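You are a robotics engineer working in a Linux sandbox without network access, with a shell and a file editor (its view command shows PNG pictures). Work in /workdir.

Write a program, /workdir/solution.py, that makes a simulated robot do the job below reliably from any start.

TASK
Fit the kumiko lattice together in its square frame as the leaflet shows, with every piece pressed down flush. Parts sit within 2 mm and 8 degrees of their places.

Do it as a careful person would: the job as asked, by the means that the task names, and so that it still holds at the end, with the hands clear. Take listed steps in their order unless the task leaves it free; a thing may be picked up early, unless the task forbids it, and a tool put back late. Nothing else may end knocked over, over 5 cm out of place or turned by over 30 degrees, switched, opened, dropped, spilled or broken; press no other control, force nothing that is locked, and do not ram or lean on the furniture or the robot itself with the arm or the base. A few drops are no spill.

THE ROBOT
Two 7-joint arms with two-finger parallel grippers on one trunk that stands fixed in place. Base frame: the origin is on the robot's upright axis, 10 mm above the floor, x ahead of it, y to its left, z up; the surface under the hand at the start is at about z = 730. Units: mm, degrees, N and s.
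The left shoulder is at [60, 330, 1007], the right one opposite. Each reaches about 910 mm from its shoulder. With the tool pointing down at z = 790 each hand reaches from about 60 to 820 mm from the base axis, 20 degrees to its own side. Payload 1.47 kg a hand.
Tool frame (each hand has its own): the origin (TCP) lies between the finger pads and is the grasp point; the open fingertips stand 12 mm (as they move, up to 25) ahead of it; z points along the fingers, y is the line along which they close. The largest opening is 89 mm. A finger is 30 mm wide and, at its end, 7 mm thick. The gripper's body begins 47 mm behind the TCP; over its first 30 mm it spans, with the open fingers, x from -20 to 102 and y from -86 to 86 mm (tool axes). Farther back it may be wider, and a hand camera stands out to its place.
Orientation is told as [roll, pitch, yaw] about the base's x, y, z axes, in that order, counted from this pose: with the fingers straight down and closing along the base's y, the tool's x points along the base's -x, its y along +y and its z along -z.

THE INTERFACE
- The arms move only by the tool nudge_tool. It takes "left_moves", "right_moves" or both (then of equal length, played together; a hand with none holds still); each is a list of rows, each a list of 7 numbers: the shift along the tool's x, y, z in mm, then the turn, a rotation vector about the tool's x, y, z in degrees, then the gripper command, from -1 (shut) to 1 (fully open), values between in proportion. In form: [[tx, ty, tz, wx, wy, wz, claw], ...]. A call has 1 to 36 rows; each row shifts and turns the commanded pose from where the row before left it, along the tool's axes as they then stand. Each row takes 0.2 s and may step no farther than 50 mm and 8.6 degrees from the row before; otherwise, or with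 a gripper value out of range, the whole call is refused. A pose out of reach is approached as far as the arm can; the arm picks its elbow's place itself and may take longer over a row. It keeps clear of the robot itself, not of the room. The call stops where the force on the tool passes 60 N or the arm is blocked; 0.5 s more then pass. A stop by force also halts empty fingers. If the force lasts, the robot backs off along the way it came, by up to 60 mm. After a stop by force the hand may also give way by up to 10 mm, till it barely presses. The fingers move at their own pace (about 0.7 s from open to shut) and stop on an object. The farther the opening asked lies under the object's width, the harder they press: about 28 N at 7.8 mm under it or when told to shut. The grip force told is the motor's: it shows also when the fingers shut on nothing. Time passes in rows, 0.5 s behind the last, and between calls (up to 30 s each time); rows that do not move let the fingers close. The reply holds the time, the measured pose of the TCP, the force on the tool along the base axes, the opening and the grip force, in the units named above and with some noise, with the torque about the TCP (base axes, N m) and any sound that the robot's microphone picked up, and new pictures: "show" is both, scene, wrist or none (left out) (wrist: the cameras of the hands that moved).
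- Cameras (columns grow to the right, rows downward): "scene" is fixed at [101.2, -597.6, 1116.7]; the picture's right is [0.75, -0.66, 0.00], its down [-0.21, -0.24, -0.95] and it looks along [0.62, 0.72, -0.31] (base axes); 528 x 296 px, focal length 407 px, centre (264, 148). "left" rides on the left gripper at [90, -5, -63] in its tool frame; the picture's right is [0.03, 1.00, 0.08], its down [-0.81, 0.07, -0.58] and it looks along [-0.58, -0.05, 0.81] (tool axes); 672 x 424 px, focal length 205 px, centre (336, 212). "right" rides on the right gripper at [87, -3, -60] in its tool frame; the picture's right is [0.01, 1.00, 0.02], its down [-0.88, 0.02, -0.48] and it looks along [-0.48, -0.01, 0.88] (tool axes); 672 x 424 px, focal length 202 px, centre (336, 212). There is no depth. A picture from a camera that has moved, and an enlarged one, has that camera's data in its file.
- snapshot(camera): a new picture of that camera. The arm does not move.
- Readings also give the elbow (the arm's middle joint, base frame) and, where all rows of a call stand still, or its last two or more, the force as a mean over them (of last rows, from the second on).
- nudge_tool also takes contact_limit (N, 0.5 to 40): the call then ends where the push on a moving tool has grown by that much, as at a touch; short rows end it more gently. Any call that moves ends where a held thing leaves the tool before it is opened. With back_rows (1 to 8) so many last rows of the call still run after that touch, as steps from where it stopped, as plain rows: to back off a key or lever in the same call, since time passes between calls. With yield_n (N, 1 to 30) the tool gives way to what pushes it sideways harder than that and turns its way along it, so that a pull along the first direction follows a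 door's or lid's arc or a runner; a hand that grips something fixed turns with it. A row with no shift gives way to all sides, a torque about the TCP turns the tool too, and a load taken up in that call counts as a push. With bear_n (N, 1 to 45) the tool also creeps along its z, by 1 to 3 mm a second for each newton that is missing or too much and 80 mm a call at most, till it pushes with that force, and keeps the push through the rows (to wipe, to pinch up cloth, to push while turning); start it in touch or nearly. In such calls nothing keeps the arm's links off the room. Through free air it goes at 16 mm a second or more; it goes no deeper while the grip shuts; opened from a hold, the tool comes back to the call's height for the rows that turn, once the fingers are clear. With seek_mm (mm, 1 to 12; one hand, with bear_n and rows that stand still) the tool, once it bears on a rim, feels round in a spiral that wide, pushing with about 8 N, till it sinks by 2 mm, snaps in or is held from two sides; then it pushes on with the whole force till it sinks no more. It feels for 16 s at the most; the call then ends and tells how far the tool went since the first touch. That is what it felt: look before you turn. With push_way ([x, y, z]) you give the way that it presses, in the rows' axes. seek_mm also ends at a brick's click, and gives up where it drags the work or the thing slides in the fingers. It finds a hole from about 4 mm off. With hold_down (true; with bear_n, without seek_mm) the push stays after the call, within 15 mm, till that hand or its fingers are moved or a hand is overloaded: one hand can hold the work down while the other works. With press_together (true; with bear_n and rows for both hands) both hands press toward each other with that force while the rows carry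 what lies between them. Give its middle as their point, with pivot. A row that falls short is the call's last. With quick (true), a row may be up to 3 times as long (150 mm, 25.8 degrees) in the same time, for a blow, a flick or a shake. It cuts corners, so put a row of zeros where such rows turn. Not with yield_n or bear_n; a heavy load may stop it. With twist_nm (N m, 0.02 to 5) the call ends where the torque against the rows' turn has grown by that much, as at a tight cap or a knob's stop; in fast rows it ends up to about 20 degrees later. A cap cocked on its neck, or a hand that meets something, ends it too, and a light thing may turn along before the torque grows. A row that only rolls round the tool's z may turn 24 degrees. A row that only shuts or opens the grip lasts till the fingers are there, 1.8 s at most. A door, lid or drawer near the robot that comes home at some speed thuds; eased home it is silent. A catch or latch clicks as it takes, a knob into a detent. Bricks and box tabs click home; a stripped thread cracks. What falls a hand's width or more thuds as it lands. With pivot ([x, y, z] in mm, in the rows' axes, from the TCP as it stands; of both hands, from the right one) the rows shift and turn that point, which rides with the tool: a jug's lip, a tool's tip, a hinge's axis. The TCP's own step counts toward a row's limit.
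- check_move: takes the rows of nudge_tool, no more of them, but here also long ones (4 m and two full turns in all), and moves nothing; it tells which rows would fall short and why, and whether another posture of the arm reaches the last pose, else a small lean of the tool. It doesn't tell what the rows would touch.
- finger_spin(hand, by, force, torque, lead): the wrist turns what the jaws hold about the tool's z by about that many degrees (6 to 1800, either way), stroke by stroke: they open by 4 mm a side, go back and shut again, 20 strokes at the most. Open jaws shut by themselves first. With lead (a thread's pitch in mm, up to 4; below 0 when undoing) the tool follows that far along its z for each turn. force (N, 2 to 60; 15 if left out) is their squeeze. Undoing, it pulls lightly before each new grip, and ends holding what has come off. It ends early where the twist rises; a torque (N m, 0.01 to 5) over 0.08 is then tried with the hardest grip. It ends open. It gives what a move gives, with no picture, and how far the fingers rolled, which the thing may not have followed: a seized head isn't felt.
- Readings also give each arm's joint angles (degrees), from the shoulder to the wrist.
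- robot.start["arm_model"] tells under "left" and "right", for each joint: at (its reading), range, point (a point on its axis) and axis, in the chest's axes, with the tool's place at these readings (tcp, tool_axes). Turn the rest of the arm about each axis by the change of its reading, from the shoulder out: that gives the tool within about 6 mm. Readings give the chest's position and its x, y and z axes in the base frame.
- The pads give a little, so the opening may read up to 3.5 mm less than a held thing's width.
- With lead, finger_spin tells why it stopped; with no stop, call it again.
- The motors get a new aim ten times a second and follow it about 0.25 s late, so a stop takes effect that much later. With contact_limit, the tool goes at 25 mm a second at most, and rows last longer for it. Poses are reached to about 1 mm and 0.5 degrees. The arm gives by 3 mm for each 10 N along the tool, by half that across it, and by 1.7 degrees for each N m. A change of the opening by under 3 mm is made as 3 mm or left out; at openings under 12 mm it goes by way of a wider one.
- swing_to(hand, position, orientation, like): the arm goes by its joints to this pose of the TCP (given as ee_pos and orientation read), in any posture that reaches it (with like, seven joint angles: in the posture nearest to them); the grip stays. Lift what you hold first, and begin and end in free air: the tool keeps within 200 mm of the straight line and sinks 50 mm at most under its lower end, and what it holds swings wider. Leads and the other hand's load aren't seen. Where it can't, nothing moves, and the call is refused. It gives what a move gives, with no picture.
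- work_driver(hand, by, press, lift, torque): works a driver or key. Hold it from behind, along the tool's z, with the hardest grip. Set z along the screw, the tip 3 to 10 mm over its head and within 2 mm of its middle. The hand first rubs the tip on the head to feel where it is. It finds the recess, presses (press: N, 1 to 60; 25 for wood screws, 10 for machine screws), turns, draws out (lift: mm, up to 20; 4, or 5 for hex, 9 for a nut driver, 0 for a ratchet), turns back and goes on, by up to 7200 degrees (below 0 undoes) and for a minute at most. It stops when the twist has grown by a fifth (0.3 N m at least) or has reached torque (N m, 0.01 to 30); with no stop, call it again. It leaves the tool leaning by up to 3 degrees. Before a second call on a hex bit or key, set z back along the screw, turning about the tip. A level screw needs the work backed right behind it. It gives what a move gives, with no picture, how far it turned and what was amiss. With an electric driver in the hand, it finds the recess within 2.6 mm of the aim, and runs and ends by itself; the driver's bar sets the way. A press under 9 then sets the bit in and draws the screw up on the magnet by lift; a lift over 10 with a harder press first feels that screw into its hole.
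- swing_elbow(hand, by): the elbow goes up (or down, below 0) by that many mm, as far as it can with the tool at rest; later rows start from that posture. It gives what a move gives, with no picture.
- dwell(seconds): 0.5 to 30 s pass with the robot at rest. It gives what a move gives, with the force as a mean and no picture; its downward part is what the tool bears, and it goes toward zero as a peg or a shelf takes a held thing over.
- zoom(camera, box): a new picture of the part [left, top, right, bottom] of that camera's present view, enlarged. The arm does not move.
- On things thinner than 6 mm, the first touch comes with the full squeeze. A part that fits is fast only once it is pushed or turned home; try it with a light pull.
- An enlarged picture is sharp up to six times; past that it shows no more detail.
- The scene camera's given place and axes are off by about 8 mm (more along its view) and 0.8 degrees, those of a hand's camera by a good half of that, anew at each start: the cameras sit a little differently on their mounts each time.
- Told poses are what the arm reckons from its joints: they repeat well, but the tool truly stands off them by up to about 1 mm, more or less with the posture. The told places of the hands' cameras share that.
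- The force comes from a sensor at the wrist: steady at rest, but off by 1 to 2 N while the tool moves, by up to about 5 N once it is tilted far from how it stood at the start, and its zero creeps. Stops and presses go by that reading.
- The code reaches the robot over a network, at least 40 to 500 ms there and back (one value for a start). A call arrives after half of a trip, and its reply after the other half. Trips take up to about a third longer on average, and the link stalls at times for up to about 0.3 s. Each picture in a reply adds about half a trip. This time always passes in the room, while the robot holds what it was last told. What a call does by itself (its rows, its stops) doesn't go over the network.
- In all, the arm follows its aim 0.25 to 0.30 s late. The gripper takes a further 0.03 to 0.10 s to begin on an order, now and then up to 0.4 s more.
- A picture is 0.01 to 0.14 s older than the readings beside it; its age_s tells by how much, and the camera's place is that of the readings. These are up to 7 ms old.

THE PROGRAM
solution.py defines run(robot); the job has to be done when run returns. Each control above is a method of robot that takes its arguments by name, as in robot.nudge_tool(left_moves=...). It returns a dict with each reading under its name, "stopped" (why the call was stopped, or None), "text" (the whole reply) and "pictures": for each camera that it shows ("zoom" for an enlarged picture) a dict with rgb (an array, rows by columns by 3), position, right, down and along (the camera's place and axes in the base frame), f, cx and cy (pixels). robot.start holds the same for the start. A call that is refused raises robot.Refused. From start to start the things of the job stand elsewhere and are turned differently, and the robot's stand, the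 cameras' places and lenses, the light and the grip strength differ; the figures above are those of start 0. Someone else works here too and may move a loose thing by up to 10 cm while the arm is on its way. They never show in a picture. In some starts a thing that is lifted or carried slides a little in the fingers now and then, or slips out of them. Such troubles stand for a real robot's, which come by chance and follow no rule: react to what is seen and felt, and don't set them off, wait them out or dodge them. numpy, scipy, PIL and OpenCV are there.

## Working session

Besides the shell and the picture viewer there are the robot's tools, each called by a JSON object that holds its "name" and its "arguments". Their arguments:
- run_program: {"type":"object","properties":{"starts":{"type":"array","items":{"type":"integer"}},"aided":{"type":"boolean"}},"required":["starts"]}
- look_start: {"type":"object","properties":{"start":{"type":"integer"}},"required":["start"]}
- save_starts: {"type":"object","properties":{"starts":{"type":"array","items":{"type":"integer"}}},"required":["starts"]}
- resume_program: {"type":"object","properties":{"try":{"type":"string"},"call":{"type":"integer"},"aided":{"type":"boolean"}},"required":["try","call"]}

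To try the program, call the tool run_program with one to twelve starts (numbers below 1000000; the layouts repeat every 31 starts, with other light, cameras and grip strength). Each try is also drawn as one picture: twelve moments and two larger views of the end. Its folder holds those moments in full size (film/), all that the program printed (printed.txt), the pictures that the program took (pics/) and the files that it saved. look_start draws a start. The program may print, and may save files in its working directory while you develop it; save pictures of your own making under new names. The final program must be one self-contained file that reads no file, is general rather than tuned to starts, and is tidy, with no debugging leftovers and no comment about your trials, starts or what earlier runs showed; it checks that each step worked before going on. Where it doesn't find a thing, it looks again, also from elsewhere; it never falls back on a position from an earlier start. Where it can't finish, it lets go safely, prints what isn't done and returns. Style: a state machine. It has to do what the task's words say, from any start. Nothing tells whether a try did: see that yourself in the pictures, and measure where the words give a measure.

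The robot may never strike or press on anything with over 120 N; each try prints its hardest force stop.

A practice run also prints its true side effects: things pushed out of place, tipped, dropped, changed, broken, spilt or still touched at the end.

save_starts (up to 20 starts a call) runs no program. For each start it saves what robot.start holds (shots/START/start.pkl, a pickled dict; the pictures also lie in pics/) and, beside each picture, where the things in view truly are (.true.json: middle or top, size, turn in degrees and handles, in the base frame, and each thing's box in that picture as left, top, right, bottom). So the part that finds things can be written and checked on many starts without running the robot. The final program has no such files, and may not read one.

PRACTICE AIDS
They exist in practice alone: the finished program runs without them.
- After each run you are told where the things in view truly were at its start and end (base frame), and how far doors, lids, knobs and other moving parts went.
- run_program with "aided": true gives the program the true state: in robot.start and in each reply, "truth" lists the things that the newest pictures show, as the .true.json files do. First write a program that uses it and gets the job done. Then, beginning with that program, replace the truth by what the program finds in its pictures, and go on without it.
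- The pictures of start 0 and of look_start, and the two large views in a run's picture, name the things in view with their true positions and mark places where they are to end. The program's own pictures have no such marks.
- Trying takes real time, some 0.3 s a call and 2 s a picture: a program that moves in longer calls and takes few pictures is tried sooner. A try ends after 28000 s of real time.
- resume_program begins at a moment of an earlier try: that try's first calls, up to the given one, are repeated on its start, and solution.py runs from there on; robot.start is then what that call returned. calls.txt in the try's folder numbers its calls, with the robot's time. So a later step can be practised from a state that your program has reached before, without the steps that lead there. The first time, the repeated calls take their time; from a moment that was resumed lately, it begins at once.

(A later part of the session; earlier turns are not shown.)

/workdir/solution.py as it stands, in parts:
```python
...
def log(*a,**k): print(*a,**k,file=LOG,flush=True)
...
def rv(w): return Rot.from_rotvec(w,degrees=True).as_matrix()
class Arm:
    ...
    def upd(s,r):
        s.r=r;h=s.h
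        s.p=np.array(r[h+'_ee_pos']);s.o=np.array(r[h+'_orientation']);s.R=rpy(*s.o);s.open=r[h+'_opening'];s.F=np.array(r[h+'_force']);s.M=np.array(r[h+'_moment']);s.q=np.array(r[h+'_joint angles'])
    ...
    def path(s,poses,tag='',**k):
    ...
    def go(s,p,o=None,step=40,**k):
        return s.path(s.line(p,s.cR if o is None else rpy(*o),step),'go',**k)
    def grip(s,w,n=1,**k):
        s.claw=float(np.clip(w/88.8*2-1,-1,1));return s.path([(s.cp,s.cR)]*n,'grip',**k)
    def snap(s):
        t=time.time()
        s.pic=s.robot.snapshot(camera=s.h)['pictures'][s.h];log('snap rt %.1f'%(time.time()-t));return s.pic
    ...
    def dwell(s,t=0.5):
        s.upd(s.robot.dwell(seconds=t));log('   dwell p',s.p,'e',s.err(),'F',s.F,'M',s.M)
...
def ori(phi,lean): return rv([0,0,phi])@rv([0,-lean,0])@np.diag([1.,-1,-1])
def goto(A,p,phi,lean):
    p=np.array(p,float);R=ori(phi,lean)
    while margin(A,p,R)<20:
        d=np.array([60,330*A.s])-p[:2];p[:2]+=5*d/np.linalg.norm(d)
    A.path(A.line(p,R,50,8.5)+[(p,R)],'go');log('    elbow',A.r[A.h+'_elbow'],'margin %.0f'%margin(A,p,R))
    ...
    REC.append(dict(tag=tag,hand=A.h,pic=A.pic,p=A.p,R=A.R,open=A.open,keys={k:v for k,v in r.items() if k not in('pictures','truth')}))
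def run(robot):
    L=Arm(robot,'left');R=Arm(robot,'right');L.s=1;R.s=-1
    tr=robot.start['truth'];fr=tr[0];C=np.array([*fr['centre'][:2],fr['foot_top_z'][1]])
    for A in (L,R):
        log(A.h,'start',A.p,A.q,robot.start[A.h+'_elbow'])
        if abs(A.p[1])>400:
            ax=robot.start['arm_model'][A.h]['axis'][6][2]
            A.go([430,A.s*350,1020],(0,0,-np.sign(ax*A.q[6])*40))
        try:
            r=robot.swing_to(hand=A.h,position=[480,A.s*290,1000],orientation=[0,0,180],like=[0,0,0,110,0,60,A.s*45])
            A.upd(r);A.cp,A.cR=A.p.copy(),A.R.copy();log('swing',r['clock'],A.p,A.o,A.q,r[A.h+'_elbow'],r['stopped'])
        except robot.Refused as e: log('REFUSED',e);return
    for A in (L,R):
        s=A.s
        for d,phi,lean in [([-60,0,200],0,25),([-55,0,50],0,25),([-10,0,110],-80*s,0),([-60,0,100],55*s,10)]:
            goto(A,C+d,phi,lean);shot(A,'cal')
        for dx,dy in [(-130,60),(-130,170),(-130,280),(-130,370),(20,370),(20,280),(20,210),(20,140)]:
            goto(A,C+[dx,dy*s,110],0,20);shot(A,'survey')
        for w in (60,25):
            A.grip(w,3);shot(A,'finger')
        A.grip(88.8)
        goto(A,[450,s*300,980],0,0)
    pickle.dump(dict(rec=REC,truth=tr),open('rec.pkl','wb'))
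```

```bash
cd /workdir && cat dev/fit0.py && cat dev/t5.py && cat tools/mont.py
```

```text
import numpy as np, cv2, json, glob
from scipy.spatial.transform import Rotation as Rot
np.set_printoptions(precision=3,suppress=True,linewidth=200)
def rv(w): return Rot.from_rotvec(w,degrees=True).as_matrix()
import os
GAM=float(os.environ.get('GAM',1))
class View:
        s.name=path
        d=json.load(open(path[:-4]+'.json'));s.rgb=cv2.imread(path)[:,:,::-1].copy()
        s.img=cv2.GaussianBlur((s.rgb.astype(np.float32)/128)**GAM*128/GAM,(0,0),0.7)
        s.R0=Rot.from_matrix(np.array([d['right'],d['down'],d['along']]).T).as_matrix();s.p0=np.array(d['position'])
        s.f0=d['f'];s.c=np.array([d['cx'],d['cy']])-0.5;s.set(np.zeros(8))
    def set(s,m,e=np.zeros(6)):
        s.R=rv(e[3:6])@s.R0@rv(m[3:6]);s.p=s.p0+s.R0@m[:3]+e[:3];s.f=s.f0*(1+m[6]/100);s.k=m[7]/100
    def project(s,P):
        c=(P-s.p)@s.R;z=np.maximum(c[...,2:],1);x=c[...,:2]/z
        return x*s.f*(1+s.k*np.minimum((x**2).sum(-1,keepdims=True),6))+s.c
def rect(x0,x1,y0,y1): return np.array([[x0,y0],[x1,y0],[x1,y1],[x0,y1]],float)
def turn(poly,a): return poly@rv([0,0,a])[:2,:2].T
def planes(b):
    poly,z0,z1=b;e=np.roll(poly,-1,0)-poly;n=np.c_[e[:,1],-e[:,0],0*e[:,0]];n/=np.linalg.norm(n,axis=1)[:,None]
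    return np.r_[np.c_[n,(n[:,:2]*poly).sum(1)],[[0,0,1,z1],[0,0,-1,-z0]]]
def inside(pl,P):
    return np.any([np.all(P@p[:,:3].T<p[:,3],1) for p in pl],0)
def hidden(pl,P,eye):
    h=np.zeros(len(P),bool);d=eye-P
    for p in pl:
        a=p[:,3]-P@p[:,:3].T-0.02;b=d@p[:,:3].T;t=a/np.where(abs(b)<1e-9,1e-9,b)
        h|=np.maximum(np.where(b<0,t,0).max(1),0)<np.where(b>=0,t,1).min(1)
    return h
def samples(blocks,counts=None,step=1.5):
    out=[];cn=[];k=0;up=np.array([0,0,1.])
    for b in blocks:
        poly,z0,z1=b;N=planes(b)[:-2,:3]
        for i in range(len(poly)):
            a,c=poly[i],poly[(i+1)%len(poly)]
            for A,B,n1,n2 in [([*a,z1],[*c,z1],N[i],up),([*a,z0],[*c,z0],N[i],-up),([*a,z0],[*a,z1],N[i],N[i-1])]:
                A=np.array(A);B=np.array(B);L=np.linalg.norm(B-A)
                n=max(1,int((L-1.5)/step)) if counts is None else counts[k];k+=1;cn.append(n)
                t=(0.75+(np.arange(n)+.5)/n*(L-1.5))/L
                out.append(np.stack(np.broadcast_arrays(A+t[:,None]*(B-A),(B-A)/L,n1,n2),1))
    return np.concatenate(out),cn
class Model:
    def __init__(s,fn,par,bevel=0.4):
        s.fn=fn;b=fn(par);S,s.counts=samples(b);pl=[planes(x) for x in b]
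        P,T,n1,n2=S.transpose(1,0,2)
        t1=n2-n1*(n1*n2).sum(1)[:,None];t1/=np.linalg.norm(t1,axis=1)[:,None]+1e-9
        t2=n1-n2*(n1*n2).sum(1)[:,None];t2/=np.linalg.norm(t2,axis=1)[:,None]+1e-9
        a=inside(pl,P+.05*n1-.3*t1);b_=inside(pl,P+.05*n2-.3*t2)
        s.keep=~a&(~b_|((n2[:,2]<-.5)&inside(pl,P+.3*n1+.3*n2)));s.bevel=bevel;s.cache={}
    def get(s,par):
        k=tuple(par)
        if k not in s.cache:
            if len(s.cache)>40: s.cache={}
            b=s.fn(par);s.cache[k]=(samples(b,s.counts)[0][s.keep],[planes(x) for x in b])
        return s.cache[k]
def seen(S,eye,r):
    P,T,n1,n2=S.transpose(1,0,2);d=eye-P;d/=np.linalg.norm(d,axis=1)[:,None]
    f1=(n1*d).sum(1);f2=(n2*d).sum(1);m=n1+n2
    ax=P-r*m/(1+(n1*n2).sum(1))[:,None]
    o=np.cross(T,d);o/=np.linalg.norm(o,axis=1)[:,None]+1e-9;o*=np.sign((o*m).sum(1))[:,None]
    crease=(f1>0)&(f2>0)
    o[crease]=m[crease]/np.linalg.norm(m[crease],axis=1)[:,None]
    return ax+r*o,np.maximum(f1,f2)>0.03,crease
def search(v,uv,n,rng):
    ts=np.arange(-rng-1.5,rng+1.51,.5);tg=np.c_[-n[:,1],n[:,0]];prof=0
    for k in (-2,-1,0,1,2):
        q=(uv[:,None]+k*tg[:,None]+ts[None,:,None]*n[:,None]).astype(np.float32)
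        prof=prof+cv2.remap(v.img,q[...,0],q[...,1],cv2.INTER_CUBIC,borderMode=cv2.BORDER_REPLICATE)/5
    g=np.linalg.norm(prof[:,2:]-prof[:,:-2],axis=2);t=ts[1:-1]
    pk=(g[:,1:-1]>=g[:,:-2])&(g[:,1:-1]>g[:,2:])
    sc=pk*g[:,1:-1]*np.exp(-.5*(t[1:-1]/(rng*.6))**2)
    i=sc.argmax(1)+1;r=np.arange(len(i));a,b,c=g[r,i-1],g[r,i],g[r,i+1]
    off=t[i]+.5*.5*(a-c)/np.minimum(a-2*b+c,-1e-6)
    return off,np.where(sc.max(1)>0,b,0)
def fit(views,objs,x,unpack,prior,ranges,creasew=0.3,verbose=True):
    # unpack(x) sets views and returns list of (R,t,par,bevel)
    x=np.array(x,float);x0=x.copy()
    for rngmm in ranges:
        st=unpack(x);obs=[]
        for v in views:
            for j,(m,(R,t,par,bv)) in enumerate(zip(objs,st)):
                S,pl=m.get(par);eye=(v.p-t)@R
                Q,front,crease=seen(S,eye,bv);W=Q@R.T+t;uv=v.project(W)
                ok=front&(uv>6).all(1)&(uv<[665,417]).all(1)&((W-v.p)@v.R[:,2]>20)
                idx=np.where(ok)[0]
                if not len(idx): continue
                Wp=S[idx,0]@R.T+t
                h=np.zeros(len(idx),bool)
                for m2,(R2,t2,p2,_) in zip(objs,st): h|=hidden(m2.get(p2)[1],(Wp-t2)@R2,(v.p-t2)@R2)
                idx=idx[~h]
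                if not len(idx): continue
                tg=v.project(W[idx]+S[idx,1]@R.T*.1)-uv[idx];tg/=np.linalg.norm(tg,axis=1)[:,None];n=np.c_[-tg[:,1],tg[:,0]]
                mm=((W[idx]-v.p)@v.R[:,2])/v.f
                rng=max(2.5,round(rngmm/np.median(mm)))
                off,g=search(v,uv[idx],n,rng);k=g>2
                if k.sum(): obs.append((v,j,idx[k],uv[idx][k]+off[k,None]*n[k],n[k],np.minimum(g[k]/8,1)*np.where(crease[idx][k],creasew,1),max(.5,rng/5)))
        def res(x):
            st=unpack(x);o=[]
            for v,j,idx,q,n,w,c in obs:
                R,t,par,bv=st[j];Q=seen(objs[j].get(par)[0][idx],(v.p-t)@R,bv)[0]
                o.append(((v.project(Q@R.T+t)-q)*n).sum(1))
            return np.concatenate(o)
        w0=np.concatenate([o[5] for o in obs]);c=np.concatenate([np.full(len(o[5]),o[6]) for o in obs])
        r=res(x);J=np.stack([(res(x+np.eye(len(x))[i]*1e-3)-r)/1e-3 if prior[i]>1e-5 else 0*r for i in range(len(x))],1)
        d=np.zeros(len(x))
        for it in range(8):
            e=r+J@d;w=w0/(1+(e/c)**2)**2/c**2*.1 if it>2 else w0/(1+(e/c)**2)/c**2*.1
            H=J.T@(J*w[:,None])+np.diag(1/np.array(prior)**2)
            d=-np.linalg.solve(H,J.T@(w*r)+(x-x0)/np.array(prior)**2)
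        x+=d
    e=res(x)
    if verbose: print('n',len(e),'med',np.median(abs(e)),'inl',(abs(e)<.7).mean())
    return x,obs,e,np.sqrt(np.diag(np.linalg.inv(H)))
def draw(views,obs,e,out,cols=2,sc=1.5):
    ims={id(v):cv2.resize(v.rgb[:,:,::-1],None,fx=sc,fy=sc,interpolation=cv2.INTER_CUBIC) for v in views};k=0
    for v,j,idx,q,n,w,c in obs:
        ee=e[k:k+len(idx)];k+=len(idx)
        if id(v) not in ims: continue
        for a,b,r in zip(q,n,ee):
            p=(a+b*r+.5)*sc-.5
            cv2.line(ims[id(v)],tuple((p*16).astype(int)),tuple(((p-b*r*sc*5)*16).astype(int)),(0,255,0) if abs(r)<.7 else (0,0,255),1,cv2.LINE_AA,4)
    L=[i[::-1,::-1] for i in ims.values()]
    while len(L)%cols: L.append(L[0]*0)
    cv2.imwrite(out,np.vstack([np.hstack(L[i:i+cols]) for i in range(0,len(L),cols)]))
def frame(p):
    A,B,c,w,e,h,H=p;b=[(rect(-A,A,-A,A),-H,-h)]
    for k in range(4):
        for r in [rect(e,A,-e,A),rect(B,e,-B,-c-w/2),rect(B,e,-c+w/2,c-w/2),rect(B,e,c+w/2,e)]: b.append((turn(r,90*k),-h,0))
    return b
def bar(p,up=True):
    L,t,h,c,w,d=p
    zz=[(-h,-d),(-d,0)] if up else [(-h+d,0),(-h,-h+d)]
    return [(rect(-L/2,L/2,-t/2,t/2),*zz[0])]+[(rect(a,b,-t/2,t/2),*zz[1]) for a,b in [(-L/2,-c-w/2),(-c+w/2,c-w/2),(c+w/2,L/2)]]
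def cross(p,up=True):
    L,t,h,s,w,d=p
    zz=[(-h,-d),(-d,0)] if up else [(-h+d,0),(-h,-h+d)]
    tip=np.array([[L/2-s,-t/2],[L/2,0],[L/2-s,t/2]]);half=np.r_[tip,[[w/2,t/2],[w/2,-t/2]]]
    return [(np.r_[tip,-tip],*zz[0]),(half,*zz[1]),(-half,*zz[1])]
def hoop(o,i,h): return [(np.array([i[k-1],o[k-1],o[k],i[k]]),-h,0) for k in range(len(o))]
def diamond(p):
    a,b,ai,bi,h=p
    f=lambda a,b: np.concatenate([turn(np.array([[a,-b],[a,b]]),90*k) for k in range(4)])
    return hoop(f(a,b),f(ai,bi),h)
def ring(p):
    a,ai,h=p;t=np.arange(48)/48*2*np.pi;c=np.c_[np.cos(t),np.sin(t)]/np.cos(np.pi/48)
    return hoop(c*a,c*ai,h)
from fit0 import *
ims=[]
for s in range(12):
    v=View(f'/workdir/shots/{s}/pics/000_left.png')
    t=json.load(open(f'/workdir/shots/{s}/pics/000_left.true.json'))['things'][0]
    z=t['foot_top_z'][0]-9
    xs,ys=np.meshgrid(1150-np.arange(400)*2.5,900-np.arange(600)*2.5,indexing='ij')
    uv=v.project(np.stack([xs,ys,0*xs+z],-1)).astype(np.float32)
    im=cv2.remap(v.rgb[:,:,::-1],uv[...,0],uv[...,1],cv2.INTER_LINEAR)
    for x in range(200,1200,100): r=int((1150-x)/2.5);cv2.line(im,(0,r),(8,r),(0,0,255));cv2.putText(im,str(x),(8,r+3),0,.35,(0,0,255))
    for y in range(-500,900,100): 
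        c=int((900-y)/2.5);cv2.putText(im,str(y),(c-10,395),0,.35,(0,0,255))
        for x in range(200,1200,100): cv2.circle(im,(c,int((1150-x)/2.5)),1,(0,255,255),-1)
    cv2.putText(im,str(s),(560,20),0,.7,(0,255,0));ims.append(im)
cv2.imwrite('/workdir/view/a.png',np.vstack([np.hstack(ims[i:i+3]) for i in range(0,12,3)]))
import sys
from PIL import Image
def mont(out, files, cols=2, scale=1.0, rot=False):
    ims=[Image.open(f).convert('RGB') for f in files]
    if rot: ims=[i.rotate(180) for i in ims]
    ims=[i.resize((int(i.width*scale),int(i.height*scale)),Image.LANCZOS) for i in ims]
    w=max(i.width for i in ims);h=max(i.height for i in ims)
    rows=(len(ims)+cols-1)//cols
    M=Image.new('RGB',(w*cols,h*rows))
    for k,i in enumerate(ims): M.paste(i,((k%cols)*w,(k//cols)*h))
    M.save(out)
if __name__=='__main__':
    a=sys.argv[1:]
    rot='-r' in a
    a=[x for x in a if x!='-r']
    mont(a[0],a[3:],int(a[1]),float(a[2]),rot)
```

```bash
cd /workdir && ls runs/008_start3/pics | head -70 && python3 tools/mont.py -r view/a.png 3 0.9 $(ls runs/008_start3/pics/*_left.png | sed -n 2,13p) && python3 tools/mont.py -r view/b.png 3 0.9 $(ls runs/008_start3/pics/*_right.png | sed -n 2,15p)
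```

```text
000_left.json
000_left.png
000_right.json
000_right.png
000_scene.json
000_scene.png
007_left.json
007_left.png
009_left.json
009_left.png
011_left.json
011_left.png
014_left.json
014_left.png
017_left.json
017_left.png
019_left.json
019_left.png
021_left.json
021_left.png
023_left.json
023_left.png
026_left.json
026_left.png
028_left.json
028_left.png
030_left.json
030_left.png
032_left.json
032_left.png
035_left.json
035_left.png
037_left.json
037_left.png
042_right.json
042_right.png
044_right.json
044_right.png
047_right.json
047_right.png
049_right.json
049_right.png
052_right.json
052_right.png
054_right.json
054_right.png
056_right.json
056_right.png
058_right.json
058_right.png
061_right.json
061_right.png
063_right.json
063_right.png
065_right.json
065_right.png
067_right.json
067_right.png
070_right.json
070_right.png
072_right.json
072_right.png
```

View /workdir/view/a.png

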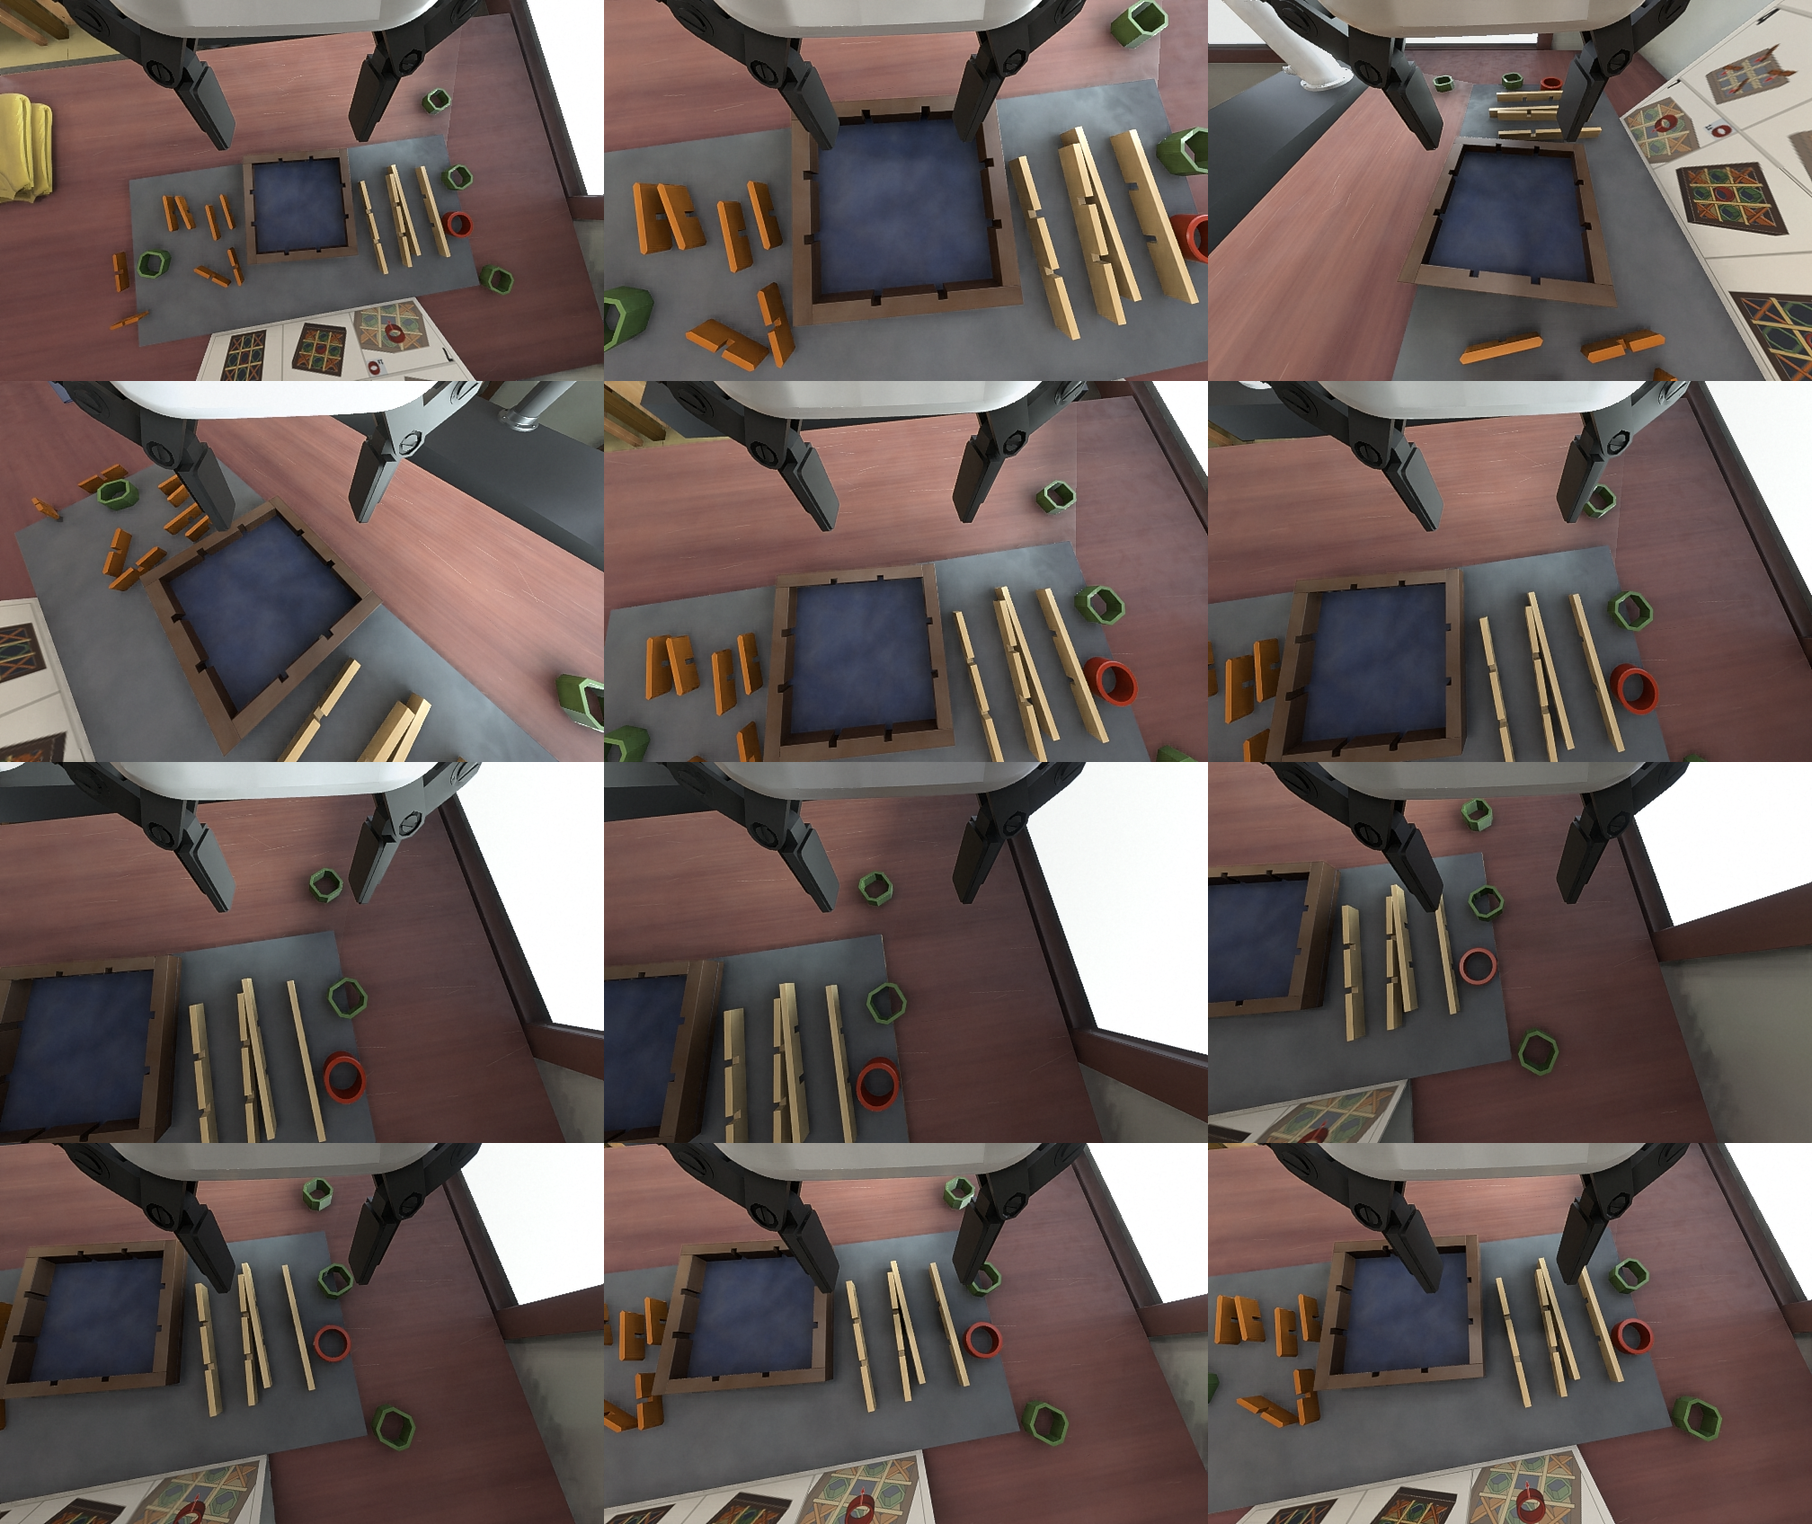

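View /workdir/view/b.png

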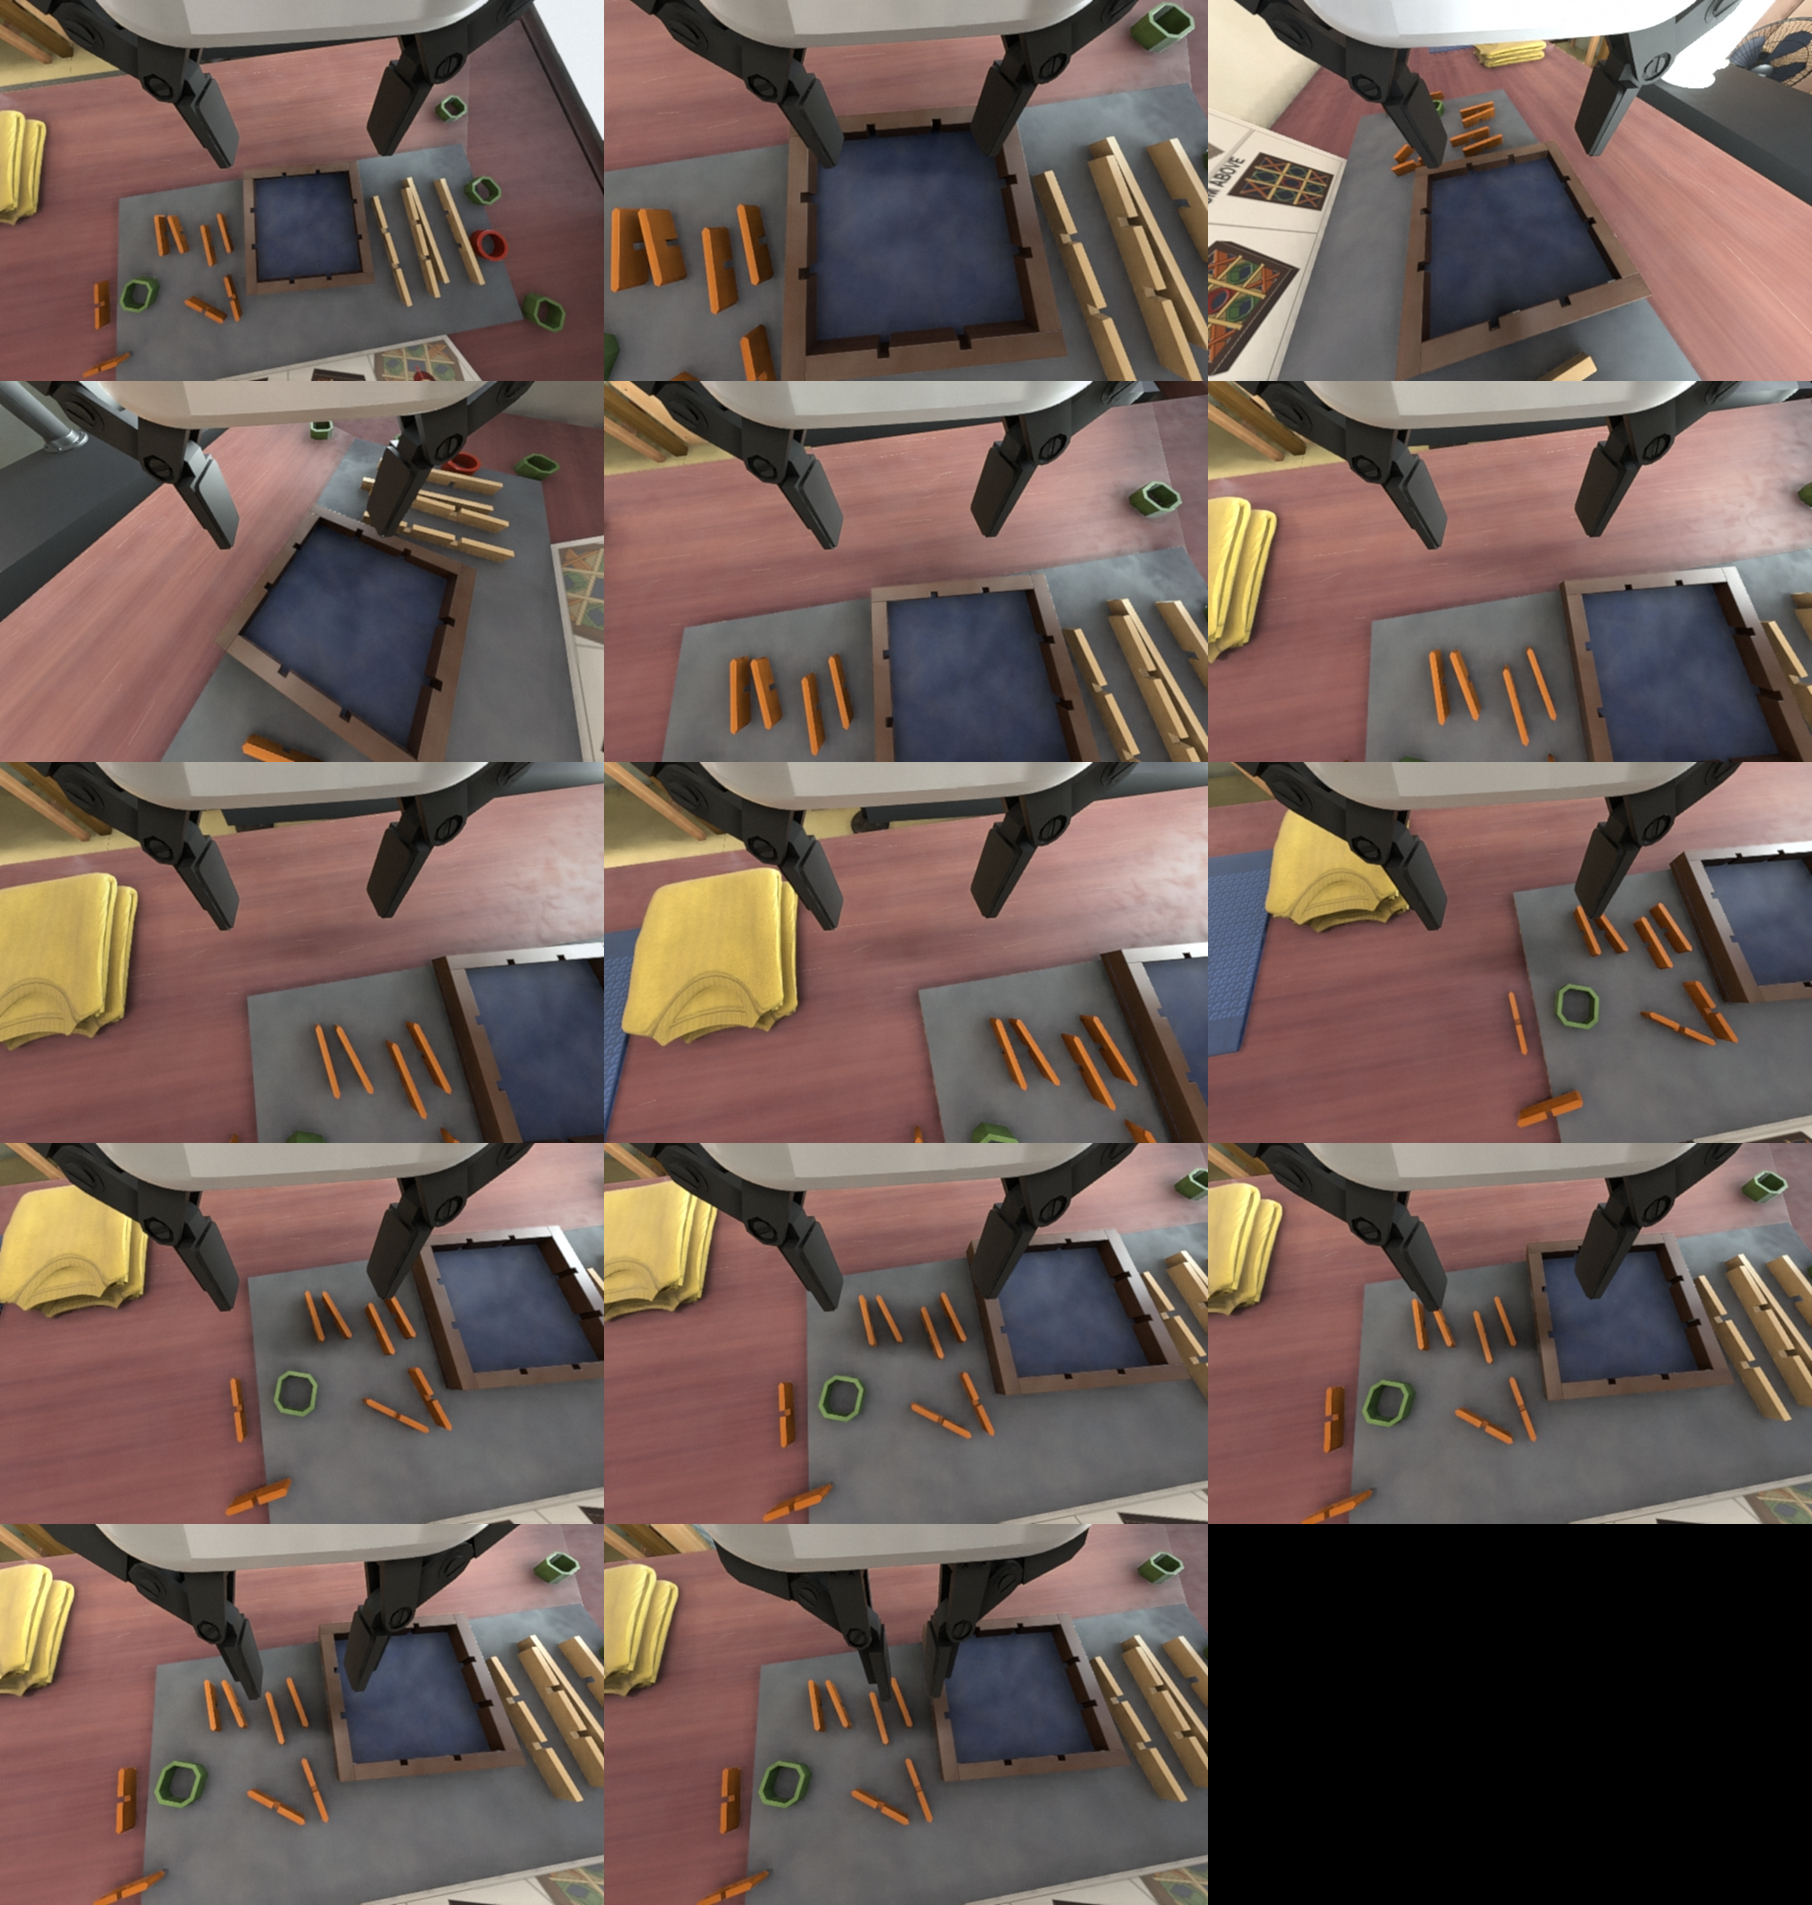

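```bash
cd /workdir && python3 -c "
import json,pickle
for s in (0,1,4):
    t=json.load(open(f'shots/{s}/pics/000_scene.true.json'))['things']
    print(s)
    if s==0: print(t[0],t[1])
    for x in t: print('  ',x['name'][:40],x['centre'],x.get('size'),x.get('yaw',x.get('turn')),x.get('foot_top_z'))
"

```

```text
0
{'name': 'lattice frame', 'centre': [692.0, 75.0, 755.0], 'size': [246.0, 246.0, 31.0], 'yaw': -90.0, 'tilt': 0, 'foot_top_z': [739.0, 770.0], 'box': [198, 150, 344, 216]} {'name': 'long bar', 'centre': [692.0, 227.0, 749.0], 'size': [219.0, 10.0, 19.0], 'yaw': 0.0, 'tilt': 0, 'foot_top_z': [739.0, 758.0], 'box': [196, 152, 263, 178]}
   lattice frame [692.0, 75.0, 755.0] [246.0, 246.0, 31.0] -90.0 [739.0, 770.0]
   long bar [692.0, 227.0, 749.0] [219.0, 10.0, 19.0] 0.0 [739.0, 758.0]
   long bar [702.0, 268.0, 749.0] [219.0, 10.0, 19.0] 1.0 [739.0, 758.0]
   long bar [676.0, 297.0, 749.0] [219.0, 10.0, 19.0] 6.0 [739.0, 758.0]
   long bar [678.0, 347.0, 749.0] [219.0, 10.0, 19.0] 0.0 [739.0, 758.0]
   cross piece [724.0, -92.0, 749.0] [86.0, 7.0, 19.0] 3.0 [739.0, 758.0]
   cross piece [747.0, -117.0, 749.0] [86.0, 7.0, 19.0] 0.0 [739.0, 758.0]
   cross piece [794.0, -249.0, 749.0] [86.0, 7.0, 19.0] -179.0 [739.0, 758.0]
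   cross piece [741.0, -203.0, 749.0] [86.0, 7.0, 19.0] 40.0 [739.0, 758.0]
   cross piece [640.0, -72.0, 749.0] [86.0, 7.0, 19.0] 3.0 [739.0, 758.0]
   cross piece [626.0, -115.0, 749.0] [86.0, 7.0, 19.0] 1.0 [739.0, 758.0]
   cross piece [642.0, -142.0, 749.0] [86.0, 7.0, 19.0] 4.0 [739.0, 758.0]
   cross piece [628.0, -197.0, 749.0] [86.0, 7.0, 19.0] 169.0 [739.0, 758.0]
   green diamond [546.0, 455.0, 745.0] [61.0, 61.0, 19.0] 50.0 [728.0, 762.0]
   green diamond [641.0, 412.0, 749.0] [61.0, 61.0, 19.0] -115.0 [739.0, 758.0]
   green diamond [730.0, 405.0, 749.0] [61.0, 61.0, 19.0] -17.0 [739.0, 758.0]
1
   lattice frame [662.0, -1.0, 758.0] [240.0, 240.0, 30.0] -98.0 [743.0, 773.0]
   long bar [654.0, 164.0, 753.0] [214.0, 9.0, 19.0] 4.0 [743.0, 762.0]
   long bar [640.0, 196.0, 753.0] [214.0, 9.0, 19.0] 1.0 [743.0, 762.0]
   long bar [678.0, 223.0, 753.0] [214.0, 9.0, 19.0] 179.0 [743.0, 762.0]
   long bar [655.0, 265.0, 753.0] [214.0, 9.0, 19.0] 176.0 [743.0, 762.0]
   cross piece [713.0, -152.0, 753.0] [84.0, 7.0, 19.0] 162.0 [743.0, 762.0]
   cross piece [761.0, -185.0, 753.0] [84.0, 7.0, 19.0] -173.0 [743.0, 762.0]
   cross piece [724.0, -232.0, 753.0] [84.0, 7.0, 19.0] 161.0 [743.0, 762.0]
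   cross piece [705.0, -305.0, 753.0] [84.0, 7.0, 19.0] 83.0 [743.0, 762.0]
   cross piece [580.0, -148.0, 753.0] [84.0, 7.0, 19.0] -4.0 [743.0, 762.0]
   cross piece [605.0, -190.0, 753.0] [84.0, 7.0, 19.0] -8.0 [743.0, 762.0]
   cross piece [583.0, -215.0, 753.0] [84.0, 7.0, 19.0] 5.0 [743.0, 762.0]
   cross piece [580.0, -281.0, 753.0] [84.0, 7.0, 19.0] -7.0 [743.0, 762.0]
   green diamond [462.0, 152.0, 749.0] [60.0, 60.0, 19.0] -88.0 [734.0, 763.0]
   green diamond [617.0, 359.0, 753.0] [60.0, 60.0, 19.0] -157.0 [743.0, 762.0]
   green diamond [711.0, 334.0, 753.0] [60.0, 60.0, 19.0] 100.0 [743.0, 762.0]
4
   lattice frame [644.0, -77.0, 768.0] [243.0, 243.0, 31.0] -91.0 [753.0, 784.0]
   long bar [650.0, 67.0, 762.0] [217.0, 10.0, 19.0] 2.0 [753.0, 772.0]
   long bar [634.0, 125.0, 762.0] [217.0, 10.0, 19.0] -1.0 [753.0, 772.0]
   long bar [648.0, 156.0, 762.0] [217.0, 10.0, 19.0] -177.0 [753.0, 772.0]
   long bar [662.0, 183.0, 762.0] [217.0, 10.0, 19.0] -177.0 [753.0, 772.0]
   cross piece [695.0, -249.0, 762.0] [85.0, 7.0, 19.0] -18.0 [753.0, 772.0]
   cross piece [690.0, -279.0, 762.0] [85.0, 7.0, 19.0] -15.0 [753.0, 772.0]
   cross piece [742.0, -399.0, 762.0] [85.0, 7.0, 19.0] 99.0 [753.0, 772.0]
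   cross piece [684.0, -344.0, 762.0] [85.0, 7.0, 19.0] -124.0 [753.0, 772.0]
   cross piece [571.0, -233.0, 762.0] [85.0, 7.0, 19.0] 163.0 [753.0, 772.0]
   cross piece [557.0, -255.0, 762.0] [85.0, 7.0, 19.0] 163.0 [753.0, 772.0]
   cross piece [592.0, -307.0, 762.0] [85.0, 7.0, 19.0] 174.0 [753.0, 772.0]
   cross piece [572.0, -334.0, 762.0] [85.0, 7.0, 19.0] 171.0 [753.0, 772.0]
   green diamond [431.0, 222.0, 754.0] [60.0, 60.0, 19.0] -89.0 [744.0, 763.0]
   green diamond [589.0, 240.0, 762.0] [60.0, 60.0, 19.0] 57.0 [753.0, 772.0]
   green diamond [673.0, 220.0, 762.0] [60.0, 60.0, 19.0] -97.0 [753.0, 772.0]
```

```bash
cd /workdir && cp solution.py dev/collect1.py && python3 - <<'E'
s=open('dev/collect1.py').read()
s=s[:s.index('def run(robot)')]
s+='''
def txt(r): log('      TEXT',r['text'].split('truth')[0][:700].replace('\\n',' | '))
def tru(A,idx=(0,1,2,3,4)):
    r=A.robot.snapshot(camera='scene');A.robot.snapshot(camera=A.h)
    for i in idx:
        x=r['truth'][i];log('      TRUE',i,x['name'],x['centre'],x['yaw'],x['tilt'],x['foot_top_z'])
    return r['truth']
def unfold(robot):
    L=Arm(robot,'left');R=Arm(robot,'right');L.s=1;R.s=-1
    for A in (L,R):
        if abs(A.p[1])>400:
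            ax=robot.start['arm_model'][A.h]['axis'][6][2]
            A.go([430,A.s*350,1020],(0,0,-np.sign(ax*A.q[6])*40))
        r=robot.swing_to(hand=A.h,position=[480,A.s*290,1000],orientation=[0,0,180],like=[0,0,0,110,0,60,A.s*45])
        A.upd(r);A.cp,A.cR=A.p.copy(),A.R.copy()
    return L,R
def servo(A,p,R,n=4):
    for i in range(n):
        e=p-A.p;w=Rot.from_matrix(R@A.R.T).as_rotvec(degrees=True)
        if np.linalg.norm(e)<.4 and np.linalg.norm(w)<.2: break
        A.path([(A.cp+e,rv(w)@A.cR)]*2,'servo')
def run(robot):
    L,R=unfold(robot);A=L
    tr=tru(A);fr=tr[0];C=np.array([*fr['centre'][:2],fr['foot_top_z'][1]]);th=fr['yaw']+90;u=fr['size'][0]/206
    b=tr[1];P=np.array([*b['centre'][:2],b['foot_top_z'][1]+24-10]);yaw=(b['yaw']+90)%180-90
    A.claw=20/44.4-1
    goto(A,P+[0,0,30],yaw,0);servo(A,P+[0,0,30],ori(yaw,0));A.snap()
    r=A.go(A.cp-[0,0,30],contact_limit=5);txt(r)
    r=A.grip(0,2);txt(r);tru(A,(1,))
    A.go(A.cp+[0,0,50]);tru(A,(1,))
    T=C+rv([0,0,th])@[-30*u,0,24-10]
    goto(A,T+[0,0,35],th-90,0);servo(A,T+[0,0,23],ori(th-90,0));tru(A,(0,1))
    A.go(A.cp+[2,0,0])
    r=A.go(A.cp-[0,0,24],step=2,contact_limit=3);txt(r);tru(A,(0,1))
    A.cp,A.cR=A.p.copy(),A.R.copy()
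    A.dwell()
    r=A.path([(A.cp,A.cR)]*3,'seek',bear_n=10,seek_mm=4);txt(r);tru(A,(0,1))
    A.cp,A.cR=A.p.copy(),A.R.copy()
    A.dwell()
    r=A.go(A.cp+[0,0,8],step=1);A.dwell();tru(A,(0,1))
    for d in ([1,0,0],[1,0,0],[1,0,0],[-3,0,0],[-1,0,0],[-1,0,0],[-1,0,0],[3,0,0]):
        A.path([(A.cp+d,A.cR)]*3,'side')
    tru(A,(0,1))
    r=A.grip(20,2);txt(r);tru(A,(0,1))
    A.go(A.cp+[0,0,60]);tru(A,(0,1))
'''
open('solution.py','w').write(s)
E
```

```text
(no output)
```

{"name": "run_program", "arguments": {"starts": [1], "aided": true}}

```text
start 1: the program ran to its end; ended at 70 s after 53 calls; force stops 0; side effects: none; picture: runs/009_start1/film.png
truly, at the start (base frame, mm): lattice frame middle [662.0, -1.0, 758.0], turned -98.0 degrees; long bar middle [654.0, 164.0, 753.0], turned 4.0 degrees; long bar middle [640.0, 196.0, 753.0], turned 1.0 degrees; long bar middle [678.0, 223.0, 753.0], turned 179.0 degrees; long bar middle [655.0, 265.0, 753.0], turned 176.0 degrees; cross piece middle [713.0, -152.0, 753.0], turned 162.0 degrees; cross piece middle [761.0, -185.0, 753.0], turned -173.0 degrees; cross piece middle [724.0, -232.0, 753.0], turned 161.0 degrees; cross piece middle [705.0, -305.0, 753.0], turned 83.0 degrees; cross piece middle [580.0, -148.0, 753.0], turned -4.0 degrees; cross piece middle [605.0, -190.0, 753.0], turned -8.0 degrees; cross piece middle [583.0, -215.0, 753.0], turned 5.0 degrees; cross piece middle [580.0, -281.0, 753.0], turned -7.0 degrees; green diamond middle [462.0, 152.0, 749.0], turned -88.0 degrees; green diamond middle [617.0, 359.0, 753.0], turned -157.0 degrees; green diamond middle [711.0, 334.0, 753.0], turned 100.0 degrees
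truly, at the end (base frame, mm): lattice frame middle [662.0, -1.0, 758.0], turned -98.0 degrees; long bar middle [630.0, 4.0, 774.0], turned -99.0 degrees; long bar middle [640.0, 196.0, 753.0], turned 1.0 degrees; long bar middle [678.0, 223.0, 753.0], turned 179.0 degrees; long bar middle [655.0, 265.0, 753.0], turned 176.0 degrees; cross piece middle [713.0, -152.0, 753.0], turned 162.0 degrees; cross piece middle [761.0, -185.0, 753.0], turned -173.0 degrees; cross piece middle [724.0, -232.0, 753.0], turned 161.0 degrees; cross piece middle [705.0, -305.0, 753.0], turned 83.0 degrees; cross piece middle [580.0, -148.0, 753.0], turned -4.0 degrees; cross piece middle [606.0, -190.0, 753.0], turned -8.0 degrees; cross piece middle [583.0, -215.0, 753.0], turned 5.0 degrees; cross piece middle [580.0, -281.0, 753.0], turned -7.0 degrees; green diamond middle [462.0, 152.0, 749.0], turned -88.0 degrees; green diamond middle [617.0, 358.0, 753.0], turned -157.0 degrees; green diamond middle [711.0, 334.0, 753.0], turned 100.0 degrees
```

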